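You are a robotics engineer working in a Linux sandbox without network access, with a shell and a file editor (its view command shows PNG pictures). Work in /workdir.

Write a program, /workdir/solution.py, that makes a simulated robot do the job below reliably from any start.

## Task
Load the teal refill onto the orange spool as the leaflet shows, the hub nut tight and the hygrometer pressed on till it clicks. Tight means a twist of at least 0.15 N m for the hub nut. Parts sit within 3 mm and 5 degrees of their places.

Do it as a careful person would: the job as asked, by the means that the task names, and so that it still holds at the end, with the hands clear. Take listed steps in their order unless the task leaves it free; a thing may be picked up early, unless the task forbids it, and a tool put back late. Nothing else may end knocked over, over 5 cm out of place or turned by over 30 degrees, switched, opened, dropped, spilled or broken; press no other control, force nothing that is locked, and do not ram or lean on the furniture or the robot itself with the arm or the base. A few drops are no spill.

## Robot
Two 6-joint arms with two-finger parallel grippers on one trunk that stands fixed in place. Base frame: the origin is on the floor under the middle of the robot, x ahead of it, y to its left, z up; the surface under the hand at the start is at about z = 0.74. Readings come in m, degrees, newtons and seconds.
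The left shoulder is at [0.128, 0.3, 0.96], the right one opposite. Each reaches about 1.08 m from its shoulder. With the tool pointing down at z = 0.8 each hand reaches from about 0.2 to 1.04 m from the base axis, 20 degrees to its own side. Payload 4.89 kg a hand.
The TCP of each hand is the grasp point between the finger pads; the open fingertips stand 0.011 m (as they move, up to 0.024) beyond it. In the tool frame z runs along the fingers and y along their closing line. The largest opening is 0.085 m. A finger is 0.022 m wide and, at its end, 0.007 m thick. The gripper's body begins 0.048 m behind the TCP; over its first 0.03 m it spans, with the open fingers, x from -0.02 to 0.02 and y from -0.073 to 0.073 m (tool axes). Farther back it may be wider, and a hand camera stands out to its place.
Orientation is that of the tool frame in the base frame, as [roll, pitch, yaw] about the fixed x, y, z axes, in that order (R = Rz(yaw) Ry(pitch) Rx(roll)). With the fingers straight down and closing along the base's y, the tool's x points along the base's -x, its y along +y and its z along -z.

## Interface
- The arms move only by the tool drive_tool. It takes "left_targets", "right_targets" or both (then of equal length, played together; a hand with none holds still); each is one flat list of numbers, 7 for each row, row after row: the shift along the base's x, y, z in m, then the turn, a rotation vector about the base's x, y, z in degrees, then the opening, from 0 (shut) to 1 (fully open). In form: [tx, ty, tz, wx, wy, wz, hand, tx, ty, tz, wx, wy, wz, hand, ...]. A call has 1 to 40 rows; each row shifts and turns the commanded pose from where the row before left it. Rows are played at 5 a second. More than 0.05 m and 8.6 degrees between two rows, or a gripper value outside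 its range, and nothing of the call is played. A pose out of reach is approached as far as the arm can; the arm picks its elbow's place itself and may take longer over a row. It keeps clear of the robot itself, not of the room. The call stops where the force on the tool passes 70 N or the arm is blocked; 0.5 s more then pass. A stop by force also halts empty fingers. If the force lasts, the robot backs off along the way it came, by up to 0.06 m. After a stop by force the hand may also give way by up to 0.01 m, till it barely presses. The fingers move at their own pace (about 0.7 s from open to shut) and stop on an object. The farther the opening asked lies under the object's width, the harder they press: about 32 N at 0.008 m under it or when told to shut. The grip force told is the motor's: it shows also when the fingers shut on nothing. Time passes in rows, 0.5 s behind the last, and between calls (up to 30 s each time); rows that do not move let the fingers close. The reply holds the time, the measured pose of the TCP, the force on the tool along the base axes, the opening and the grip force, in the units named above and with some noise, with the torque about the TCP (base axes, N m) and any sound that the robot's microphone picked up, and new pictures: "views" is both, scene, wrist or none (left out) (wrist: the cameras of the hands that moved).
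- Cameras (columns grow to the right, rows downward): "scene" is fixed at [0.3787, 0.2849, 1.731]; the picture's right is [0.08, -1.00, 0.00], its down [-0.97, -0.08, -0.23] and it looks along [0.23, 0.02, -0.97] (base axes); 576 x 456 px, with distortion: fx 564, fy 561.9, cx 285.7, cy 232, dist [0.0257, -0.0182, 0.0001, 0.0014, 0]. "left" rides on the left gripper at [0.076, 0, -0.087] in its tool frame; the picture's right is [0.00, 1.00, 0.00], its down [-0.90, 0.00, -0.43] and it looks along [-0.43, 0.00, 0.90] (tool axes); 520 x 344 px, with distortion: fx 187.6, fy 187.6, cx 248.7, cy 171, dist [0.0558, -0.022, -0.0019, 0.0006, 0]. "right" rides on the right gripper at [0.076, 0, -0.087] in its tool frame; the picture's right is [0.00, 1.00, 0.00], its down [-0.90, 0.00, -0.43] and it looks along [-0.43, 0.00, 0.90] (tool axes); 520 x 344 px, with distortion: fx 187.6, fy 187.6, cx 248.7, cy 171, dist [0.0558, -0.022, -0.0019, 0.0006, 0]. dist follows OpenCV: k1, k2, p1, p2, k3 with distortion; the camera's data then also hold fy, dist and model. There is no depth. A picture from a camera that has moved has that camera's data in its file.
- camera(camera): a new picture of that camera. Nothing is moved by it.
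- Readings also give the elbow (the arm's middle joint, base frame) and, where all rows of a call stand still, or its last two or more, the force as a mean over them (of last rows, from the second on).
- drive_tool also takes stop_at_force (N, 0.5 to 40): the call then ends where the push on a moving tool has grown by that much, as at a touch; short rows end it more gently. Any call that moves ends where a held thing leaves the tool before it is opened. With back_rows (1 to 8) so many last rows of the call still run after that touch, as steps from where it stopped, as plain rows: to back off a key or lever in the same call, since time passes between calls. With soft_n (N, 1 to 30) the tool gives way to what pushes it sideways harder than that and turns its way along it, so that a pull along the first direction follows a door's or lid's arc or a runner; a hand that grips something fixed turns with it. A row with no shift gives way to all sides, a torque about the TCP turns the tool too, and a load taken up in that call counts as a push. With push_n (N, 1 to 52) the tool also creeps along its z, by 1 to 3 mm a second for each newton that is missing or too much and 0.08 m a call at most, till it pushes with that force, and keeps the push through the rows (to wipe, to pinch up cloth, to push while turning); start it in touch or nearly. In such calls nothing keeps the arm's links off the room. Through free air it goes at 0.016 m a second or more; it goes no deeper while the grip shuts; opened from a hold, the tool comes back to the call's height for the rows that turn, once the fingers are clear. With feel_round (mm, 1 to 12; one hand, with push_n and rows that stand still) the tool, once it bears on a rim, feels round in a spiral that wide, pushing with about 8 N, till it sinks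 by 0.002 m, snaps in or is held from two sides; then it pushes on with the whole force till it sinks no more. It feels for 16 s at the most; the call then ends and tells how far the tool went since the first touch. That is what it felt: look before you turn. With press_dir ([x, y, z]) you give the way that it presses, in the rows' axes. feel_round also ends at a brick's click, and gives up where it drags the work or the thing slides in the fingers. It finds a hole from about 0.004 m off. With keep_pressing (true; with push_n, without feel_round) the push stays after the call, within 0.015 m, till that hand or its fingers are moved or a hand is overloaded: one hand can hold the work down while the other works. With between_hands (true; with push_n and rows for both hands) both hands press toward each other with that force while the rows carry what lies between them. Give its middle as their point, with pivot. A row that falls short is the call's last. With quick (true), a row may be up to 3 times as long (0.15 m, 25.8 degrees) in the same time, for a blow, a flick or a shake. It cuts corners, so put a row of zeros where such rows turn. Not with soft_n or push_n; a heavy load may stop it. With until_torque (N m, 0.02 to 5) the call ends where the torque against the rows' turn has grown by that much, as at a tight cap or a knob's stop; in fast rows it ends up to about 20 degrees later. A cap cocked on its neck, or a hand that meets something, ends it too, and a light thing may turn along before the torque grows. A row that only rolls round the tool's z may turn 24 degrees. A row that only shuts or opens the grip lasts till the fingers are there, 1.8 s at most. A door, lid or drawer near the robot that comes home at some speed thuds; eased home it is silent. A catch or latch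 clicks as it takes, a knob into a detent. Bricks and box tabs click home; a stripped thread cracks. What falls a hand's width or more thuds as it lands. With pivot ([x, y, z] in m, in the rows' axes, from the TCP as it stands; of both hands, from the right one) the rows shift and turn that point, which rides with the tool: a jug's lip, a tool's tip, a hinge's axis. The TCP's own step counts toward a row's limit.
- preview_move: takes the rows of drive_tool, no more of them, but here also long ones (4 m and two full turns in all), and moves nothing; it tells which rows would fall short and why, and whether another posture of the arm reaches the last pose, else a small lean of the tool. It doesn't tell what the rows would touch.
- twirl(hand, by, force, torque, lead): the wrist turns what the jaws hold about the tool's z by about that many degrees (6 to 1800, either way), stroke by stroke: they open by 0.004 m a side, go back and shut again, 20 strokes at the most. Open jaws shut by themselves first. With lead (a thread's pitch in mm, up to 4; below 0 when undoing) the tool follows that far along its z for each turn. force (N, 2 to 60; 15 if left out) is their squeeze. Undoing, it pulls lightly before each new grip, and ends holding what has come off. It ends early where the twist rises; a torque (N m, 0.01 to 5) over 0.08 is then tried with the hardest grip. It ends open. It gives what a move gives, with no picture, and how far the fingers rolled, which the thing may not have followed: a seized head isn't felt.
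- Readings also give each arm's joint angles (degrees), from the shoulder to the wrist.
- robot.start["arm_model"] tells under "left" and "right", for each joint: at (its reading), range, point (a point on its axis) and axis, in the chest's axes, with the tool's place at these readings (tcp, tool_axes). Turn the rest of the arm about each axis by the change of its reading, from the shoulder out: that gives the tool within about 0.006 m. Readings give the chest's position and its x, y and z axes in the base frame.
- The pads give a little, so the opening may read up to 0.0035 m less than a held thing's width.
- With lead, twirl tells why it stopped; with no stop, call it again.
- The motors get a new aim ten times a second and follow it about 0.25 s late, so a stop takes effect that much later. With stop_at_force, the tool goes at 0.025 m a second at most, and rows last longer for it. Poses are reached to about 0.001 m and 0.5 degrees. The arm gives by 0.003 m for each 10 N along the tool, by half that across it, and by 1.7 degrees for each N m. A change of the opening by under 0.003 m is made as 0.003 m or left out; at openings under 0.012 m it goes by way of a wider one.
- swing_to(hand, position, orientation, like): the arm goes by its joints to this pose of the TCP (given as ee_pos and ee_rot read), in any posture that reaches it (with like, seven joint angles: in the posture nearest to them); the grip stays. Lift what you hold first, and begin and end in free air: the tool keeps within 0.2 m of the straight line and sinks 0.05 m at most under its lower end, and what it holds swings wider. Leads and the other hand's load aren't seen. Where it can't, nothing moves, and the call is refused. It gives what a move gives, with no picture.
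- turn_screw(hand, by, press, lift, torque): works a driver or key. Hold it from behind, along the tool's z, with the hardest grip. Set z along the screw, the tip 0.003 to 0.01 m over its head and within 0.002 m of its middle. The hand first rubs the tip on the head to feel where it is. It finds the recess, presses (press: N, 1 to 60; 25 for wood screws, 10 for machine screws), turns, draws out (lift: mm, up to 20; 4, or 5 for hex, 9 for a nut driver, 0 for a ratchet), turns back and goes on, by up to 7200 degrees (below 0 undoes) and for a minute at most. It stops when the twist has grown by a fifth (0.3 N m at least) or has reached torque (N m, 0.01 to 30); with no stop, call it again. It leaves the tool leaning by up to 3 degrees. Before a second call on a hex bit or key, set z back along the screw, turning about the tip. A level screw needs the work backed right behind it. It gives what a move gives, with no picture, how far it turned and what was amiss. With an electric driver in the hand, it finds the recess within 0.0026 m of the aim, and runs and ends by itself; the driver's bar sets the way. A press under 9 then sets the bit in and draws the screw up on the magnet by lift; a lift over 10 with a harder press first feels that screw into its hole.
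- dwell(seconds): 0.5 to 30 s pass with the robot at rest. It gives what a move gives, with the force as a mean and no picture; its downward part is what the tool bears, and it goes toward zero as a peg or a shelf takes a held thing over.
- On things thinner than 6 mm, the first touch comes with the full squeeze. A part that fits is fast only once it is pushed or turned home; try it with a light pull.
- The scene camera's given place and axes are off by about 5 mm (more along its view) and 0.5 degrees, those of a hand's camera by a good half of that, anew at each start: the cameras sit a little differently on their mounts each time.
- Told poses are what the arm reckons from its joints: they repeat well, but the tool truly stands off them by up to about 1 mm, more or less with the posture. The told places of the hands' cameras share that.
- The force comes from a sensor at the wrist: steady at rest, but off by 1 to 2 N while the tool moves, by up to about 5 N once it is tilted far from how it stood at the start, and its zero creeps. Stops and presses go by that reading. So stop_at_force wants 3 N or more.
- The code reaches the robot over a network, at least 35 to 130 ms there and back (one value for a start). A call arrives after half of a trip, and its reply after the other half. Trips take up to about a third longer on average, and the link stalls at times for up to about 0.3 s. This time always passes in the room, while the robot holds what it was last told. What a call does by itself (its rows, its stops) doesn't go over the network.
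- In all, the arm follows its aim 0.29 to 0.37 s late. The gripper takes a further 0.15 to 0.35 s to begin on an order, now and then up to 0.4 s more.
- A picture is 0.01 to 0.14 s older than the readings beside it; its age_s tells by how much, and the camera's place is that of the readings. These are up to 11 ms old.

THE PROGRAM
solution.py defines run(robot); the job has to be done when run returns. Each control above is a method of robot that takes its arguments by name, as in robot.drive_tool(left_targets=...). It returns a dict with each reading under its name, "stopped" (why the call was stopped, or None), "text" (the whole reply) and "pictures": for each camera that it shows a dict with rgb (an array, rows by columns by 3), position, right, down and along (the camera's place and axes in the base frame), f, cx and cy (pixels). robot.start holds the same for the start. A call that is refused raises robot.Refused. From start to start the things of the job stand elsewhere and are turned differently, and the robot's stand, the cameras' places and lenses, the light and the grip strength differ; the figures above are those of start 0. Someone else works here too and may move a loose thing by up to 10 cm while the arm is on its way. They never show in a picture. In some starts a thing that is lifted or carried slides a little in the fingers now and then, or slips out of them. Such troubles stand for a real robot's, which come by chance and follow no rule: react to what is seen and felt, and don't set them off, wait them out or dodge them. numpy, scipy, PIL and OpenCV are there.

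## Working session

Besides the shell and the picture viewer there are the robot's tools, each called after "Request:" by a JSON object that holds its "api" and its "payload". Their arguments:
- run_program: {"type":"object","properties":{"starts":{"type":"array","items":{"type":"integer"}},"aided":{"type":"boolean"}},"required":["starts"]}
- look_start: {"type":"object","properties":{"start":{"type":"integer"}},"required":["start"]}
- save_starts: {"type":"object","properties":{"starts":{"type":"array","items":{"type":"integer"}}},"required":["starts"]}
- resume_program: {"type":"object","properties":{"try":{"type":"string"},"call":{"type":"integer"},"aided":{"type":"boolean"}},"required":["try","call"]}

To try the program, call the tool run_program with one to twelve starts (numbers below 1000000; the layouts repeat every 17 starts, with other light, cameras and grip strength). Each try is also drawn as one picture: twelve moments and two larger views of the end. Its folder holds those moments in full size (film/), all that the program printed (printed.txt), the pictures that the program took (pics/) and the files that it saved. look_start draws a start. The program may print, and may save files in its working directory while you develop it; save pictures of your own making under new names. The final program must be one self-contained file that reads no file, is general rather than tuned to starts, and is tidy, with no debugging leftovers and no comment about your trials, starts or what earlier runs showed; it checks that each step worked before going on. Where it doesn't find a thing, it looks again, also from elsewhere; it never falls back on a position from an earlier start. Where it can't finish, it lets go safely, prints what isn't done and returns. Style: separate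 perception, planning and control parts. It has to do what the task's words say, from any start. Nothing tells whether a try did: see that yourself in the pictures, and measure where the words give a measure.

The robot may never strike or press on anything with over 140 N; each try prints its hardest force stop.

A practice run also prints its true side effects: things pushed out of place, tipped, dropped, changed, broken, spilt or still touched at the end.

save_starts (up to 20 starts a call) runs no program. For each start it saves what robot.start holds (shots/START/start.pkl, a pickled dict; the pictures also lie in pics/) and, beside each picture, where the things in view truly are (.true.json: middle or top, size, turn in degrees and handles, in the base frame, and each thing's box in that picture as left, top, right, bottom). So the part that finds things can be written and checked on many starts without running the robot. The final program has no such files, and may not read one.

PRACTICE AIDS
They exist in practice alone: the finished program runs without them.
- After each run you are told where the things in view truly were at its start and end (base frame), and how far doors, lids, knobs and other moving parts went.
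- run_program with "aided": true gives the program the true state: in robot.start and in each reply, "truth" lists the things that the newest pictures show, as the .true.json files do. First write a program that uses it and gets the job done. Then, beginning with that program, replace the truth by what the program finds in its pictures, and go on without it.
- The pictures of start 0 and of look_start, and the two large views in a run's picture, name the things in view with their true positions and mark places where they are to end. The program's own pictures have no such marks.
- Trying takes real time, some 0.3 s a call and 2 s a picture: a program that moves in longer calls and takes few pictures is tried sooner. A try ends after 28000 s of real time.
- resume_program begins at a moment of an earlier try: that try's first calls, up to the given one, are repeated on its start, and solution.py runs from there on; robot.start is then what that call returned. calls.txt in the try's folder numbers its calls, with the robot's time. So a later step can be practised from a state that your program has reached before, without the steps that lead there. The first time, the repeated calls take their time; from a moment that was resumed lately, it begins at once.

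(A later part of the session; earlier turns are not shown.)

```bash
cd /workdir && cat src/g_job.py
```

```text
# =============================================================================
# The job
# =============================================================================

PARKED = (0.42, -0.25, 1.10)
SURVEY_PLACES = ((-0.08, 0.08), (0.08, 0.04), (0.10, -0.16), (-0.10, -0.12))
UPRIGHT_LEANS = range(-45, 46, 5)
LYING_LEANS = (-90, -80, -70, 70, 80, 90)
AFFORDABLE = 1.5
ATTEMPTS = 10
TOUCH = 4.0
SEATING_FORCE = 8.0
RUNNING_PUSH = 8.0
SEAT_TORQUE = 0.12
PROOF_PUSH = 14.0
PROOF_TURN = 9.0
PROOF_TORQUE = 0.4
AMPLY_TIGHT = 0.26
TIGHT = 0.18
THREAD_PITCH = 0.0035
COCKED_HEIGHT = 0.0045
NUT_CLEAR = NUT.grip_width + 0.016
CLICK_FORCE = 24.0


@dataclass
class Load:
    """A held part, its pose in the tool frame, and how often it missed its seat in this grip."""
    part: Part
    grip: Pose
    misses: int = 0


class Job:
    def __init__(self, robot):
        self.robot = robot
        self.hand = Hand(robot, "left")
        self.scene = self.planner = self.mount_error = self.load = None
        self.overview = []
        self.fastened = set()

    # ----- the order of work -----

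    def work(self):
        self.persist("find the board", self.find_work_place)
        self.persist("set up the lower spool half", self.set_up)
        for part in PARTS[1:]:
            self.persist(f"mount the {part.name}", functools.partial(self.mount, part))

    def persist(self, name, step):
        """Repeat a step until it has seen that its result holds."""
        for _ in range(ATTEMPTS):
            try:
                if step():
                    return
            except Setback as setback:
                print(f"{name}: {setback}")
                self.recover()
        raise Setback(f"could not {name}")

    def recover(self):
        """Rise clear of the work, with the part if it is still held."""
        if self.load and not self.hand.holds(self.load.part):
            self.scene.poses[self.load.part] = on_ground(self.scene, self.load.part, self.hand.pose @ self.load.grip)
            self.load = None
        if not self.load and self.hand.opening == 0.0:
            self.hand.set_opening(self.hand.width + 0.006)
        self.hand.feel(self.hand.pose.shifted(Z * max(0.002, 0.90 - self.hand.pose.p[2])), 15.0)

    def finish(self):
        """Put down what is still held, take the hand away and tell what is not done."""
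        try:
            if self.load:
                self.set_aside()
            if self.planner:
                self.travel(self.planner.home(tool_pose(Z * 1.05)))
        except Setback as setback:
            print(f"could not withdraw: {setback}")
        mounted = self.scene.mounted if self.scene else []
        undone = [part.name for part in PARTS
                  if part not in mounted or (part in (NUT, HYGROMETER) and part not in self.fastened)]
        print("Not done: " + ", ".join(undone) if undone else "The spool is loaded.")

    # ----- moving and looking -----

    def travel(self, goal):
        corners = self.planner.route(self.hand.pose, goal, max(self.hand.width, self.hand.opening), self.load)
        self.hand.move(*corners, goal, step=0.025 if self.load else 0.04)

    def view(self):
        view = View(self.hand.picture(), self.mount_error, self.hand.width)
        trace_view(view)  #DEV
        return view

    def past_load(self, view):
        return view.behind(self.load.part, view.tool @ self.load.grip) if self.load else view

    def look_at(self, target, yaws=(-25.0, 25.0), distance=0.12):
        if not self.load:
            self.hand.opening = MAX_OPENING
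        views = []
        for yaw in sorted(yaws, reverse=tool_angles(self.hand.pose)[0] > 0):
            self.travel(self.planner.viewpoint(target, yaw, distance))
            views.append(self.past_load(self.view()))
        return views

    def survey(self, yaw=0.0):
        return [view for x, y in SURVEY_PLACES for view in self.look_at(self.scene.board.apply([x, y, 0]), [yaw], 0.18)]

    def find_work_place(self):
        Hand(self.robot, "right").move(tool_pose(PARKED))
        board, clearness = find_board([View(self.robot.camera(camera="scene")["pictures"]["scene"]), self.view()])
        if clearness < 0.15:
            self.hand.move(self.hand.pose.shifted([0.03, -0.04, 0.0]))
            raise Setback("the board is not in sight")
        self.scene = Scene(board)
        self.planner = Planner(self.scene, ArmShape(self.robot.start))
        self.overview = self.survey()
        board, clearness = find_board(self.overview)
        if clearness < 0.3:
            raise Setback("the board is not where it seemed to be")
        self.scene.board = board
        return True

    def note_parts(self, views, parts):
        for part in parts:
            fit = find_part(views, part, self.scene)
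            trace_note('note', part, fit)  #DEV
            if recognised(fit, GLIMPSED):
                self.scene.poses[part] = fit.pose

    def locate(self, part):
        """Find a loose part anew: where it was last seen, then near there, then anywhere."""
        for yaw in (0.0, 0.0, 50.0, -50.0):
            if part not in self.scene.poses:
                self.note_parts(self.survey(yaw), [part])
            if part not in self.scene.poses:
                continue
            guess = self.scene.poses.pop(part)
            views = self.look_at(part.centre(guess), (yaw - 25, yaw + 25))
            fit = examine(views, part, guess, self.scene)
            trace_note('locate', part, fit)  #DEV
            if recognised(fit) and still_there(views[-1], part, fit.pose, self.scene.bodies()):
                self.scene.poses[part] = fit.pose
                return
            fit = find_part(views[-1:], part, self.scene, near=guess.p)
            trace_note('near', part, fit)  #DEV
            if recognised(fit, GLIMPSED):
                self.scene.poses[part] = fit.pose
        raise Setback(f"the {part.name} is not in sight")

    def sight_spool(self, views):
        """Check where the spool stands; if these views do not show it, look for it from elsewhere."""
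        if follow_spool([self.past_load(view) for view in views], self.scene):
            trace_note('spool', LOWER, Fit(self.scene.poses[LOWER], LAST[0].quality, LAST[0].count))  #DEV
            return
        for yaw in (0.0, 60.0, -60.0):
            for side in (0.12, -0.12):
                target = self.scene.poses[LOWER].p + side * heading(yaw + 90)
                if follow_spool(self.look_at(target, [yaw], 0.24), self.scene):
                    raise Setback("the spool had moved")
        raise Setback("the spool is not in sight")

    def check_grip(self, view):
        part, grip = self.load.part, self.load.grip
        fit = fit_held(view, part, grip, self.scene.bodies())
        trace_note('held', part, fit, view.tool @ grip)  #DEV
        if recognised(fit, GLIMPSED):
            self.load.grip = view.tool.inverse() @ fit.pose

    # ----- handling -----

    def pick(self, part, stance):
        pose = self.scene.poses[part]
        self.hand.opening = stance.opening
        self.travel(stance.tool.shifted(-APPROACH * stance.tool.axis))
        if not still_there(self.view(), part, pose, self.scene.bodies(part)):
            raise Setback(f"the {part.name} has moved")
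        self.hand.feel(stance.tool, TOUCH)
        if np.linalg.norm(self.hand.pose.p - stance.tool.p) > 0.004:
            raise Setback(f"the fingers met something on the way to the {part.name}")
        self.hand.set_opening(0.0)
        if not self.hand.holds(part):
            raise Setback(f"the fingers did not close on the {part.name}")
        grip = self.hand.pose.inverse() @ self.scene.poses.pop(part)
        grip.p[1] = (stance.tool.inverse() @ pose).p[1]  # closing fingers centre the part
        self.load = Load(part, grip)
        off_board = self.scene.beyond_board(part.centre(pose)) > 0.03
        drift = 0.008 * off_board * unit((self.scene.board.p - pose.p) * [1, 1, 0])
        self.hand.move(self.hand.pose.shifted(Z * 0.02 + drift), step=0.005)
        if not self.hand.holds(part):
            raise Setback(f"the {part.name} slipped out")

    def plan_grasp(self, part, leans=UPRIGHT_LEANS):
        stance = self.planner.grasp(part, self.scene.poses[part], leans)
        trace_plan('grasp', stance)  #DEV
        return stance if stance and stance.cost < AFFORDABLE else None

    def plan_release(self, places):
        stance = self.planner.release(self.load.part, self.load.grip, places, tool_angles(self.hand.pose)[0])
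        trace_plan('release', stance)  #DEV
        if stance is None:
            raise Setback(f"the {self.load.part.name} cannot be put there as it is held")
        return stance

    def let_go(self, opening, pose):
        part, self.load = self.load.part, None
        self.scene.poses[part] = pose
        self.hand.set_opening(opening)
        self.hand.feel(self.hand.pose.shifted(Z * 0.03), 10.0)

    def set_down(self, places):
        """Put the held part down at one of these poses on the board."""
        stance = self.plan_release(places)
        self.travel(stance.tool.shifted(Z * 0.025))
        self.check_grip(self.view())
        stance = self.plan_release(places)
        self.hand.move(stance.tool.shifted(Z * 0.015))
        free_force = self.hand.reading("force")[2]
        self.hand.feel(stance.tool.shifted(-Z * 0.012), TOUCH, step=0.002)
        self.hand.ease_off(free_force)
        self.let_go(stance.opening, on_ground(self.scene, self.load.part, self.hand.pose @ self.load.grip))

    def set_aside(self):
        """Put the held part where there is room around it; a lying pod so that its cap is within reach."""
        part, pose = self.load.part, self.hand.pose @ self.load.grip
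        place = self.scene.free_place(part, self.scene.board.p, 0.2)
        if part is POD and angle_between(self.load.grip.axis, -Z) > MAX_LEAN + 10:
            self.set_down([self.planner.pod_rest(place, self.load.grip)])
        else:
            self.set_down([upright(place, pose.yaw + angle) for angle in range(0, 360, 20)])

    # ----- the steps -----

    def set_up(self):
        """Calibrate the camera on the lower half, and see that this stands level and well on the board."""
        if self.load:
            self.set_aside()
        if LOWER not in self.scene.poses:
            self.note_parts(self.overview, (UPPER, LOWER))
        if LOWER not in self.scene.poses:
            self.overview = self.survey(40.0)
            raise Setback("the lower spool half is not in sight")
        guess = self.scene.poses.pop(LOWER)
        views = self.look_at(LOWER.centre(guess), (-100.0, 0.0, 100.0))
        error, fit = calibrate(views, guess, self.scene)
        trace_note(f'calibrate {np.round(error*[1e3,1e3,1e3,1,1,1],2)}', LOWER, fit)  #DEV
        if fit.quality < 0.45 or not all(still_there(view, LOWER, fit.pose, self.scene.bodies()) for view in views):
            self.overview = self.survey()
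            raise Setback("the lower spool half has moved")
        self.mount_error, self.scene.poses[LOWER] = error, fit.pose
        for view in self.overview:
            view.correct(error)
        self.scene.board = find_board(self.overview)[0] or self.scene.board
        self.note_parts(self.overview, [part for part in (UPPER, REFILL, NUT, HYGROMETER, POD) if part not in self.scene.poses])
        if fit.pose.tilt < 2.0 and self.scene.beyond_board(fit.pose.p) < -0.015:
            self.scene.mounted = [LOWER]
            return True
        stance = self.plan_grasp(LOWER)
        if stance is None:
            raise Setback("the lower spool half is out of reach")
        self.pick(LOWER, stance)
        self.set_down([upright(self.scene.free_place(LOWER, fit.pose.p, 0.046), fit.pose.yaw)])
        return False

    def mount(self, part):
        """One round of work on a part. Returns whether it was seen to be in place and fastened."""
        if not self.load and self.is_mounted(part):
            if part in self.fastened or part not in (NUT, HYGROMETER):
                return True
            self.scene.mounted.remove(part)
            self.tighten_nut() if part is NUT else self.press_hygrometer()
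            return False
        self.fastened.discard(part)
        if not self.load:
            self.locate(part)
            if self.scene.is_seated(part, self.scene.poses[part]):
                return False
            stance = self.plan_grasp(part)
            if stance is None:
                return self.bring_within_reach(part)
            self.pick(part, stance)
        self.insert(part)
        return False

    def bring_within_reach(self, part):
        """Move a part that cannot be taken as its mounting needs to a free place."""
        stance = self.plan_grasp(part, (*UPRIGHT_LEANS, *LYING_LEANS))
        if stance is None:
            raise Setback(f"the {part.name} is out of reach")
        self.pick(part, stance)
        self.set_aside()
        return False

    def is_mounted(self, part):
        """If a part was last seen at its seat, look whether it sits there."""
        pose = self.scene.poses.get(part)
        if pose is None or np.linalg.norm((pose.p - self.scene.seat(part).p)[:2]) > 0.012:
            return False
        views = self.look_at(self.scene.seat(part).p + Z * part.height, distance=0.08)
        self.scene.mounted.append(part)
        if follow_spool(views, self.scene):
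            fit = fit_seated(views, part, self.scene)
            trace_note('seated', part, fit, self.scene.seat(part))  #DEV
            if recognised(fit):
                self.scene.poses[part] = fit.pose
                if self.scene.is_seated(part, fit.pose, part in self.fastened):
                    return True
        self.scene.mounted.remove(part)
        return False

    def insert(self, part):
        """Bring the held part over the spool, line it up by sight and lower it onto its seat."""
        clearance = Z * (self.scene.spool[0].height + 0.008 - part.seat)
        yaw = 135.0 if part is NUT else 0.0
        stance = self.planner.release(part, self.load.grip, self.scene.seats(part), yaw)
        if stance is None or self.load.misses > 1:
            self.set_aside()
            return
        self.travel(self.planner.stand_off(stance.tool.shifted(clearance), part))
        side_view = self.view()
        self.check_grip(side_view)
        self.sight_spool([side_view])
        hover = self.plan_release(self.scene.seats(part)).tool.shifted(clearance)
        self.hand.move(hover.shifted(Z * max(0.0, self.hand.pose.p[2] - hover.p[2])), hover, step=0.02)
        view = self.view()
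        self.check_grip(view)
        self.sight_spool([side_view, view])
        stance = self.plan_release(self.scene.seats(part))
        self.hand.move(stance.tool.shifted(clearance), step=0.01)
        free_force = self.hand.reading("force")[2]
        self.lower(part, stance.tool)
        self.hand.ease_off(free_force)
        if part is NUT:
            self.tighten_nut()
        else:
            self.let_go(stance.opening, self.scene.seat(part, (self.hand.pose @ self.load.grip).yaw))

    def lower(self, part, seated_tool):
        """Go down until the held part bears on its seat; if it catches on a rim, feel round for the way in."""
        def clicked():
            return part is HYGROMETER and self.hand.clicks > clicks

        def short():
            trace_plan(f'lower {1000*(self.hand.pose.p[2]-seated_tool.p[2]):.1f}', None)  #DEV
            return self.hand.pose.p[2] - seated_tool.p[2] > part.slack and not clicked()

        clicks, force = self.hand.clicks, TOUCH if part is REFILL else SEATING_FORCE
        step = 0.002 if part in (NUT, HYGROMETER) else 0.004
        touched = self.hand.feel(seated_tool.shifted(-Z * 0.007), force, step)
        if touched and short():
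            self.hand.feel_round(force)
        if not (touched or clicked()) or short():
            self.load.misses += 1
            raise Setback(f"the {part.name} did not find its seat")
        if part is HYGROMETER and (clicked() or self.hand.press(CLICK_FORCE)):
            self.fastened.add(HYGROMETER)

    def tighten_nut(self):
        """Screw the nut down in strokes. Once it resists, short firm turns with a fresh grip prove it tight."""
        resisted, proofs = False, []
        for _ in range(14):
            if resisted:
                proofs.append(self.turn_nut(-PROOF_TURN, PROOF_PUSH, PROOF_TORQUE))
                if max(proofs) > (AMPLY_TIGHT if len(proofs) < 3 else TIGHT):
                    self.fastened.add(NUT)
                    break
                resisted = proofs[-1] > SEAT_TORQUE
            elif self.turn_nut(-360.0, RUNNING_PUSH, SEAT_TORQUE) >= SEAT_TORQUE:
                resisted = self.scene.poses[NUT].p[2] - self.scene.seat(NUT).p[2] < COCKED_HEIGHT
                if not resisted:
                    self.turn_nut(360.0, RUNNING_PUSH, PROOF_TORQUE)
        self.hand.feel(self.hand.pose.shifted(Z * 0.03), 10.0)

    def take_nut(self, angle):
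        """Close the upright hand on the nut where it sits on the hub, with the most room for a turn by angle."""
        place = self.scene.poses[NUT].p + Z * (0.0025 + fingertip_reach(NUT.grip_width))
        self.hand.opening = NUT_CLEAR
        tool = tool_pose(place, self.planner.turning_range(place, NUT_CLEAR)[int(angle < 0)])
        if np.linalg.norm(self.hand.pose.p - place) < 0.015:
            self.hand.move(tool)
        else:
            self.travel(tool.shifted(Z * 0.025))
            self.hand.feel(tool, TOUCH)
        self.hand.set_opening(0.0)
        if not self.hand.holds(NUT):
            raise Setback("the fingers did not close on the hub nut")
        self.load = Load(NUT, self.hand.pose.inverse() @ self.scene.poses.pop(NUT))

    def turn_nut(self, angle, push, torque):
        """One stroke, as far as there is room, ending with open fingers. Returns the twist, torque at the most."""
        if not self.load:
            self.take_nut(angle)
        start, free_force, free_torque = self.hand.pose, self.hand.reading("force")[2], self.hand.reading("ft_torque")[2]
        nut, (yaw, lean) = start @ self.load.grip, tool_angles(start)
        low, high = self.planner.turning_range(start.p, NUT.grip_width)
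        if np.linalg.norm(lean) > 4:
            low = max(low, yaw - 60.0)
        try:
            stopped = self.hand.screw(np.clip(yaw + angle, min(low, yaw), max(high, yaw)) - yaw, nut.p, push, torque)
            twist = torque if stopped else self.hand.reading("ft_torque")[2] - free_torque
            self.hand.ease_off(free_force)
        finally:
            x, y, by_hand = (self.hand.pose @ self.load.grip).p
            by_thread = nut.p[2] + THREAD_PITCH * (tool_angles(self.hand.pose)[0] - yaw) / 360
            height = self.scene.seat(NUT).p[2]
            height += np.clip(max(by_hand, by_thread) - height, 0.0, NUT.slack)
            self.load, self.scene.poses[NUT] = None, upright([x, y, height])
        trace_plan(f'stroke {tool_angles(self.hand.pose)[0] - yaw:.0f} {stopped} T{twist:.2f} z {1000*(by_hand-self.scene.seat(NUT).p[2]):.1f} {1000*(height-self.scene.seat(NUT).p[2]):.1f}', None)  #DEV
        self.hand.set_opening(NUT_CLEAR)
        return twist

    def press_hygrometer(self):
        """Press the hygrometer home with the shut fingertips."""
        top = self.scene.poses[HYGROMETER].p + Z * (HYGROMETER.height + fingertip_reach(0.0))
        self.hand.set_opening(0.0)
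        self.travel(tool_pose(top + Z * 0.012))
        clicks = self.hand.clicks
        if not self.hand.feel(tool_pose(top - Z * 0.005), TOUCH, step=0.002):
            raise Setback("the fingertips missed the hygrometer")
        if self.hand.clicks > clicks or self.hand.press(1.4 * CLICK_FORCE):
            self.fastened.add(HYGROMETER)
        self.hand.move(tool_pose(top + Z * 0.03), step=0.01)


def run(robot):
    job = Job(robot)
    trace_job(job)  #DEV
    try:
        job.work()
    except Setback as setback:
        print(setback)
    job.finish()
```

```bash
cd /workdir && cat src/f_control.py src/e_plan.py
```

```text
# =============================================================================
# Control
# =============================================================================

ARM_GIVE = 0.00038  # metres for each newton along the tool
STILL = np.zeros(6)


class Setback(Exception):
    """A step did not go as planned; it may be tried again."""


class Hand:
    """One arm with its gripper, driven by absolute tool poses."""

    def __init__(self, robot, side):
        self.robot, self.side = robot, side
        self.reply = robot.start
        self.opening = min(self.width, MAX_OPENING)
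        self.clicks = 0

    def reading(self, name):
        return np.array(self.reply[f"{self.side}_{name}"], float)

    @property
    def pose(self):
        return Pose(self.reading("ee_pos"), Rotation.from_euler("xyz", self.reading("ee_rot"), degrees=True).as_matrix())

    @property
    def width(self):
        return float(self.reading("width"))

    def holds(self, part):
        return self.opening == 0.0 and abs(self.width - part.grip_width) < 0.0045

    def drive(self, rows, **options):
        """Play rows of shift and turn. Returns whether a stop that the options ask for ended them."""
        rows = [[*map(float, row), self.opening / MAX_OPENING] for row in rows]
        for first in range(0, len(rows), 40):
            targets = [value for row in rows[first:first + 40] for value in row]
            try:
                self.reply = self.robot.drive_tool(**{f"{self.side}_targets": targets}, **options)
            except self.robot.Refused as refusal:
                raise Setback(f"a move was refused: {refusal}") from refusal
            trace(self, options)  #DEV
            self.clicks += bool(re.search(r"heard:.*(snap|click)", self.reply["text"]))
            stop = self.reply["stopped"]
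            if stop and (not options or "left the tool" in stop):
                raise Setback(stop)
            if stop:
                return True
        return False

    def _rows(self, goals, step):
        poses = [self.pose]
        for goal in goals:
            poses += tool_path(poses[-1], goal, step)
        return [[*(b.p - a.p), *turn_vector(b.R @ a.R.T)] for a, b in zip(poses, poses[1:])]

    def move(self, *goals, step=0.04):
        """Go through free air and come to rest."""
        self.drive(self._rows(goals, step) + [STILL] * 2)
        if np.linalg.norm(self.pose.p - goals[-1].p) > 0.01:
            raise Setback("the arm fell short of a pose")

    def feel(self, goal, force, step=0.004):
        """Go slowly toward goal. Returns whether a touch ended the move."""
        return self.drive(self._rows([goal], step), stop_at_force=force)

    def press(self, force):
        """Push straight down with up to this force. Returns whether a click was heard."""
        clicks = self.clicks
        self.feel(self.pose.shifted(-Z * (force * ARM_GIVE + 0.004)), force, step=0.001)
        return self.clicks > clicks

    def feel_round(self, force):
        """Circle with a light push down until the held part sinks into its place."""
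        self.drive([STILL] * 4, push_n=force, feel_round=4, press_dir=[0.0, 0.0, -1.0])

    def screw(self, angle, about, push, torque):
        """Turn about the vertical through a point while pushing down. Returns whether the torque ended it."""
        count = max(8, int(np.ceil(abs(angle) / 7.5)))
        rows = [STILL] * 4 + [[0.0, 0.0, 0.0, 0.0, 0.0, angle / count]] * count
        stopped = self.drive(rows, push_n=push, until_torque=torque, press_dir=[0.0, 0.0, -1.0],
                             pivot=[float(value) for value in about - self.pose.p])
        if stopped and "torque" not in self.reply["stopped"]:
            raise Setback(self.reply["stopped"])
        return stopped

    def ease_off(self, free_force):
        """Take back the push that the arm's give still holds; free_force is the upward force out of touch."""
        push = self.reading("force")[2] - free_force
        if push > 2.0:
            self.drive([[0.0, 0.0, (push - 1.0) * ARM_GIVE, 0.0, 0.0, 0.0]])

    def set_opening(self, opening):
        self.opening = float(np.clip(opening, 0.0, MAX_OPENING))
        self.drive([STILL] * 2)

    def picture(self):
        return self.robot.camera(camera=self.side)["pictures"][self.side]


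# =============================================================================
# Planning
# =============================================================================

CARRY_HEIGHT = 0.852
LEAFLET_SLOPE = 0.46
LEAFLET_TOP = 1.02
MAX_YAW = 142.0
MAX_LEAN = 47.0
CAMERA_BULK = 0.028
APPROACH = 0.045
SNUG_DEPTH = {REFILL: 0.013, POD: 0.014}  # the last stretch to the seat, where the fingers may brush the hub


class Scene:
    """What is known of the work place: the board, the last seen pose of each part, and what is mounted."""

    def __init__(self, board):
        self.board = board
        self.poses = {}
        self.mounted = []

    def bodies(self, without=None):
        left_out = () if without is None else (without, *without.members)
        return [(part, pose) for part, pose in self.poses.items() if part not in left_out]

    def beyond_board(self, points):
        """How far points lie outside the board's outline; negative over the board."""
        local = (np.asarray(points) - self.board.p) @ self.board.R
        return (np.abs(local[..., :2]) - BOARD_SIZE / 2).max(-1)

    def behind_board(self, points):
        return (points - self.board.p) @ self.board.R[:, 0] - BOARD_SIZE[0] / 2

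    def ground(self, points, margin=0.0):
        return np.where(self.beyond_board(points) < margin, self.board.p[2], TABLE_Z)

    @property
    def wall(self):
        """The wall stands just left of the board's leftmost corner."""
        return self.board.p[1] + np.abs(self.board.R[1, :2]) @ BOARD_SIZE / 2

    def intrusion(self, points, radius):
        """How far balls reach out of the free room: leaflets lean behind and right of the board."""
        local = (points - self.board.p) @ self.board.R
        lean = LEAFLET_SLOPE * local[:, 2]
        behind = self.behind_board(points) + radius - 0.015 - lean
        beside = np.minimum(radius - local[:, 1] - BOARD_SIZE[1] / 2 - 0.085, local[:, 0] + radius - lean - 0.06)
        return np.maximum(np.minimum(np.maximum(behind, beside), LEAFLET_TOP + radius - points[:, 2]), 0.0)

    @property
    def spool(self):
        """All mounted parts as one, and its pose."""
        lead = UPPER if UPPER in self.mounted else LOWER
        return assembly(tuple(self.mounted)), upright(self.poses[LOWER].p, self.poses[lead].yaw)

    def move_spool(self, pose):
        change = pose @ self.spool[1].inverse()
        self.poses.update({part: change @ self.poses[part] for part in self.mounted})

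    def seat(self, part, yaw=0.0):
        """Where a part belongs on the spool."""
        x, y, _ = self.poses[POD if part is HYGROMETER else LOWER].p
        return upright([x, y, self.poses[LOWER].p[2] + part.seat], yaw)

    def seats(self, part):
        """The seat in all turns that match the leaflet: straps and holes in line with the lower half's holes."""
        step = {REFILL: 180 / HOLE_COUNT, UPPER: 360 / HOLE_COUNT}.get(part, 15.0)
        return [self.seat(part, self.poses[LOWER].yaw + angle) for angle in np.arange(0, 360, step)]

    def is_seated(self, part, pose, fastened=False):
        """Whether a pose is on the part's seat; a nut that is not fastened may be anywhere on its thread."""
        error = part.centre(pose) - part.centre(self.poses[LOWER].shifted(Z * part.seat))
        highest = NUT.slack if part is NUT and not fastened else 0.0025
        return (np.hypot(error[0], error[1]) < 0.003 and -0.003 < error[2] < highest
                and np.radians(pose.tilt) * part.radius < 0.0024)

    def free_place(self, part, near, reach):
        """The place on the board within reach of near that leaves the most room around a part."""
        span = np.arange(-reach, reach, 0.005)
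        points = np.array([[near[0] + x, near[1] + y, self.board.p[2]] for x in span for y in span])
        away = np.linalg.norm((points - near)[:, :2], axis=1)
        size = max(part.radius, part.height / 2)
        rooms = [np.linalg.norm((points - other.centre(pose))[:, :2], axis=1) - other.radius - size
                 for other, pose in self.bodies(part)]
        rooms += [-self.beyond_board(points) - 0.02, self.wall - points[:, 1] - 0.15, -self.behind_board(points) - 0.08]
        score = np.minimum(rooms, 0.06)
        return points[np.argmax(np.where(away < reach, score.min(0) + 0.2 * score.sum(0) - 0.05 * away, -np.inf))]


class ArmShape:
    """Where the wrist of the left arm stands for a tool pose."""

    def __init__(self, start):
        model = start["arm_model"]["left"]
        points = np.array(model["point"]) + start["chest position"]
        tcp, across = np.array(model["tcp"]) + start["chest position"], np.array(model["axis"][1])
        tool_axis = np.array(model["tool_axes"])[:, 2]
        self.shoulder = points[0]
        self.tool_length = (tcp - points[5]) @ tool_axis
        self.tool_offset = (points[0] - points[5]) @ across
        self.elbow_offset = (points[4] - points[5]) @ across
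        self.wrist_length = np.linalg.norm(tcp - self.tool_length * tool_axis - points[5])
        self.reach = sum(np.linalg.norm(np.cross(points[b] - points[a], across)) for a, b in ((1, 3), (3, 4)))

    def balls(self, tool):
        """Centres and radii of balls around the wrist, or None where the arm cannot take the pose."""
        wrist = tool.p - self.tool_length * tool.axis
        away = wrist - self.shoulder
        span = np.hypot(away[0], away[1])
        if span < self.tool_offset + 0.08:
            return None
        bearing = np.degrees(np.arctan2(away[1], away[0]) + np.arcsin(self.tool_offset / span))
        across = heading(bearing + 90)
        link = unit(np.cross(tool.axis, across))
        joint = wrist - self.wrist_length * link
        forearm_end = joint + self.elbow_offset * across
        roll = np.degrees(np.arctan2(tool.R[:, 1] @ link, -tool.R[:, 0] @ link))
        if abs(roll) > 166 or np.linalg.norm(forearm_end - self.shoulder) > self.reach - 0.01:
            return None
        centres = [tool.apply(-0.18 * Z), wrist, wrist - 0.025 * tool.axis, joint, forearm_end + 0.03 * across]
        return np.array(centres), np.array([0.045, 0.05, 0.05, 0.055, 0.04])


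@dataclass
class Stance:
    """A planned tool pose and opening, with its cost."""
    tool: Pose
    opening: float
    cost: float


def grips(part, leans):
    """Ways to hold a part, as stances in the part's frame. The tool leans about its closing line."""
    reach = fingertip_reach(part.grip_width)
    sides = (1, -1) if part.grip_radius else (0,)
    for (rank, lowest), lean, yaw, side in itertools.product(enumerate(part.grip_heights), leans, range(0, 360, 10), sides):
        R = turn(Z * yaw) @ turn(Y * lean) @ TOOL_DOWN
        cos, sin, _ = heading(abs(lean))
        overlap = 0.004 if abs(lean) < 60 else 0.009
        height = lowest + overlap * cos + FINGER_WIDTH / 2 * sin if abs(lean) < 60 else part.height / 3
        touch = side * part.grip_radius * R[:, 1] + Z * height
        on_strap = part is REFILL and abs(wrap(yaw, 90)) < 20
        cost = 0.5 * rank + 0.008 * abs(wrap(lean, 90)) + 0.05 * on_strap
        yield Stance(Pose(touch - (reach - overlap) * R[:, 2], R), part.grip_width, cost)


def cheapest(stances, complete):
    """The best of stances whose cost can only grow by being completed; None if all are barred."""
    best = None
    for stance in sorted(stances, key=lambda stance: stance.cost):
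        if stance.cost >= (best.cost if best else np.inf):
            break
        stance = complete(stance)
        if stance.cost < (best.cost if best else np.inf):
            best = stance
    return best


def gap_cost(gap):
    return np.inf if gap < 0.0012 else 30 * max(0.0, 0.008 - gap)


class Planner:
    def __init__(self, scene, arm):
        self.scene, self.arm = scene, arm

    def room_cost(self, tool, width):
        """Cost of a tool pose for nearing the wall, the leaflets and the table; inf where it is barred."""
        balls = self.arm.balls(tool)
        if balls is None or abs(tool_angles(tool)[0]) > MAX_YAW:
            return np.inf
        hand = tool.apply(np.concatenate(gripper_blocks(width)))
        points = np.concatenate([hand, [tool.apply(CAMERA_MOUNT.p)], balls[0]])
        radii = np.concatenate([np.zeros(len(hand)), [CAMERA_BULK], balls[1]])
        to_wall = self.scene.wall - (points[:, 1] + radii).max()
        to_ground = (points[:, 2] - radii - self.scene.ground(points, 0.003)).min()
        if to_wall < 0 or to_ground < 0.001:
            return np.inf
        intrusion = self.scene.intrusion(points, radii)
        return 20 * max(0.0, 0.012 - to_wall) + 30 * intrusion.max() + 30 * intrusion.mean()

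    def part_gap(self, tool, width, without):
        """Smallest distance from the hand to any part but one."""
        hand, camera = tool.apply(np.concatenate(gripper_blocks(width))), tool.apply([CAMERA_MOUNT.p])
        return min((min(part.distance(pose, hand), part.distance(pose, camera) - CAMERA_BULK)
                    for part, pose in self.scene.bodies(without)
                    if np.linalg.norm(pose.p - tool.p) < part.radius + 0.2), default=1.0)

    def grasp(self, part, pose, leans):
        """The best stance from which to close on a part, or None."""
        def complete(stance):
            path = [stance.tool.shifted(-back * stance.tool.axis) for back in (0.0, 0.02, APPROACH)]
            cost = stance.cost + self.room_cost(stance.tool, part.grip_width)
            if cost == np.inf:
                return replace(stance, cost=cost)
            options = []
            for margin, penalty in ((0.024, 0.0), (0.014, 0.1), (0.007, 0.3)):
                opening = min(part.grip_width + margin, MAX_OPENING)
                gap = min(self.part_gap(tool, opening, part) for tool in path)
                room = max(self.room_cost(tool, opening) for tool in path[::2])
                options.append(Stance(stance.tool, opening, cost + penalty + room + gap_cost(gap)))
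                if gap > 0.008 and room < 0.05:
                    break
            return min(options, key=lambda option: option.cost)

        stances = []
        for grip in grips(part, leans):
            tool = pose @ grip.tool
            yaw, lean = tool_angles(tool)
            if np.linalg.norm(lean) < MAX_LEAN:
                stances.append(replace(grip, tool=tool, cost=grip.cost + 0.004 * np.linalg.norm(lean) + 0.001 * abs(yaw)))
        return cheapest(stances, complete)

    def release(self, part, grip, places, yaw):
        """The best stance in which to let go of a held part at one of these poses, the tool's yaw near yaw."""
        def complete(stance):
            tool = stance.tool.shifted(Z * SNUG_DEPTH.get(part, 0.003))
            for margin in (0.004,) if part.grip_radius else (0.020, 0.012, 0.004):
                opening = min(part.grip_width + margin, MAX_OPENING)
                if min(self.part_gap(tool, width, part) for width in (opening, part.grip_width)) > 0.001:
                    room = max(self.room_cost(tool.shifted(Z * up), opening) for up in (0.0, 0.08))
                    return Stance(stance.tool, opening, stance.cost + room + 2 * (0.02 - margin))
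            return replace(stance, cost=np.inf)

        tools = [place @ grip.inverse() for place in places]
        return cheapest([Stance(tool, 0.0, 0.002 * abs(tool_angles(tool)[0] - yaw)) for tool in tools
                         if abs(tool_angles(tool)[0]) <= MAX_YAW and angle_between(tool.axis, -Z) < MAX_LEAN + 10], complete)

    def pod_rest(self, place, grip):
        """How to lay the held pod at a place so that it can then be taken from its cap's side."""
        def cost(pose):
            stance = self.grasp(POD, pose, (-45, 45))
            laying = self.room_cost(pose @ grip.inverse(), POD.grip_width + 0.02)
            return stance.cost + laying if stance else np.inf

        centre = place + Z * POD.radius
        rolled = Pose(np.zeros(3), turn(Z * np.degrees(np.arctan2(grip.R[2, 1], grip.R[2, 0]))).T)
        return min((lying_pod(centre, bearing) @ rolled for bearing in range(-180, 180, 30)), key=cost)

    def stand_off(self, hover, part):
        """A pose beside hover from which the camera sees the spool past the held part."""
        aside = part.radius + 0.045 if part.radius > 0.04 else 0.05
        across = unit(hover.R[:, 1] * [1, 1, 0])
        tools = [hover.shifted(side * aside * across + Z * 0.03) for side in (1, -1)]
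        return min(tools, key=lambda tool: self.room_cost(tool, part.grip_width))

    def turning_range(self, centre, width):
        """The widest range of yaws through which the upright tool can turn freely at a place."""
        yaws = np.arange(-135.0, 135.1, 15.0)
        free = [self.room_cost(tool_pose(centre, yaw), width) < 0.3
                and self.part_gap(tool_pose(centre, yaw), width, NUT) > 0.0012 for yaw in yaws]
        runs = [[yaw for yaw, _ in run] for ok, run in itertools.groupby(zip(yaws, free), lambda pair: pair[1]) if ok]
        widest = max(runs, key=len, default=[0.0])
        return widest[0], widest[-1]

    def viewpoint(self, target, yaw=0.0, distance=0.12):
        """A tool pose that shows target clear of the fingers, drawn back from wall and leaflets."""
        tool = tool_pose(target + Z * distance + 0.03 * heading(yaw), yaw)
        tool.p[2] = max(tool.p[2], CARRY_HEIGHT + fingertip_reach(0.0))
        home = self.home(tool)
        return next((t for t in [tool, *tool_path(tool, home, 0.01)] if self.room_cost(t, MAX_OPENING) < 0.01), home)

    def home(self, tool):
        """The same orientation at a place where the hand can turn freely."""
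        place = self.scene.board.apply([-0.10, -0.09, 0.0])
        return Pose(np.array([place[0], place[1], tool.p[2]]), tool.R)

    def route(self, start, goal, width, load=None):
        """Corners of a way that rises, crosses above all parts and ends over goal."""
        def lowest(tool):
            hand = tool.apply(np.concatenate(gripper_blocks(width)))[:, 2].min()
            camera = tool.apply(CAMERA_MOUNT.p)[2] - CAMERA_BULK
            return min(hand, camera, load.part.lowest(tool @ load.grip) if load else np.inf)

        level = max(CARRY_HEIGHT + t.p[2] - lowest(t) for t in [start, *tool_path(start, goal, 1.0, 15.0)])
        ends = [t.shifted(Z * max(0.0, level - t.p[2])) for t in (start, goal)]
        allowed = max(self.room_cost(t, width) for t in ends) + 0.1
        if all(self.room_cost(t, width) <= allowed for t in tool_path(*ends, 0.04, 20.0)):
            return ends
        return [ends[0], self.home(ends[0]), self.home(ends[1]), ends[1]]
```

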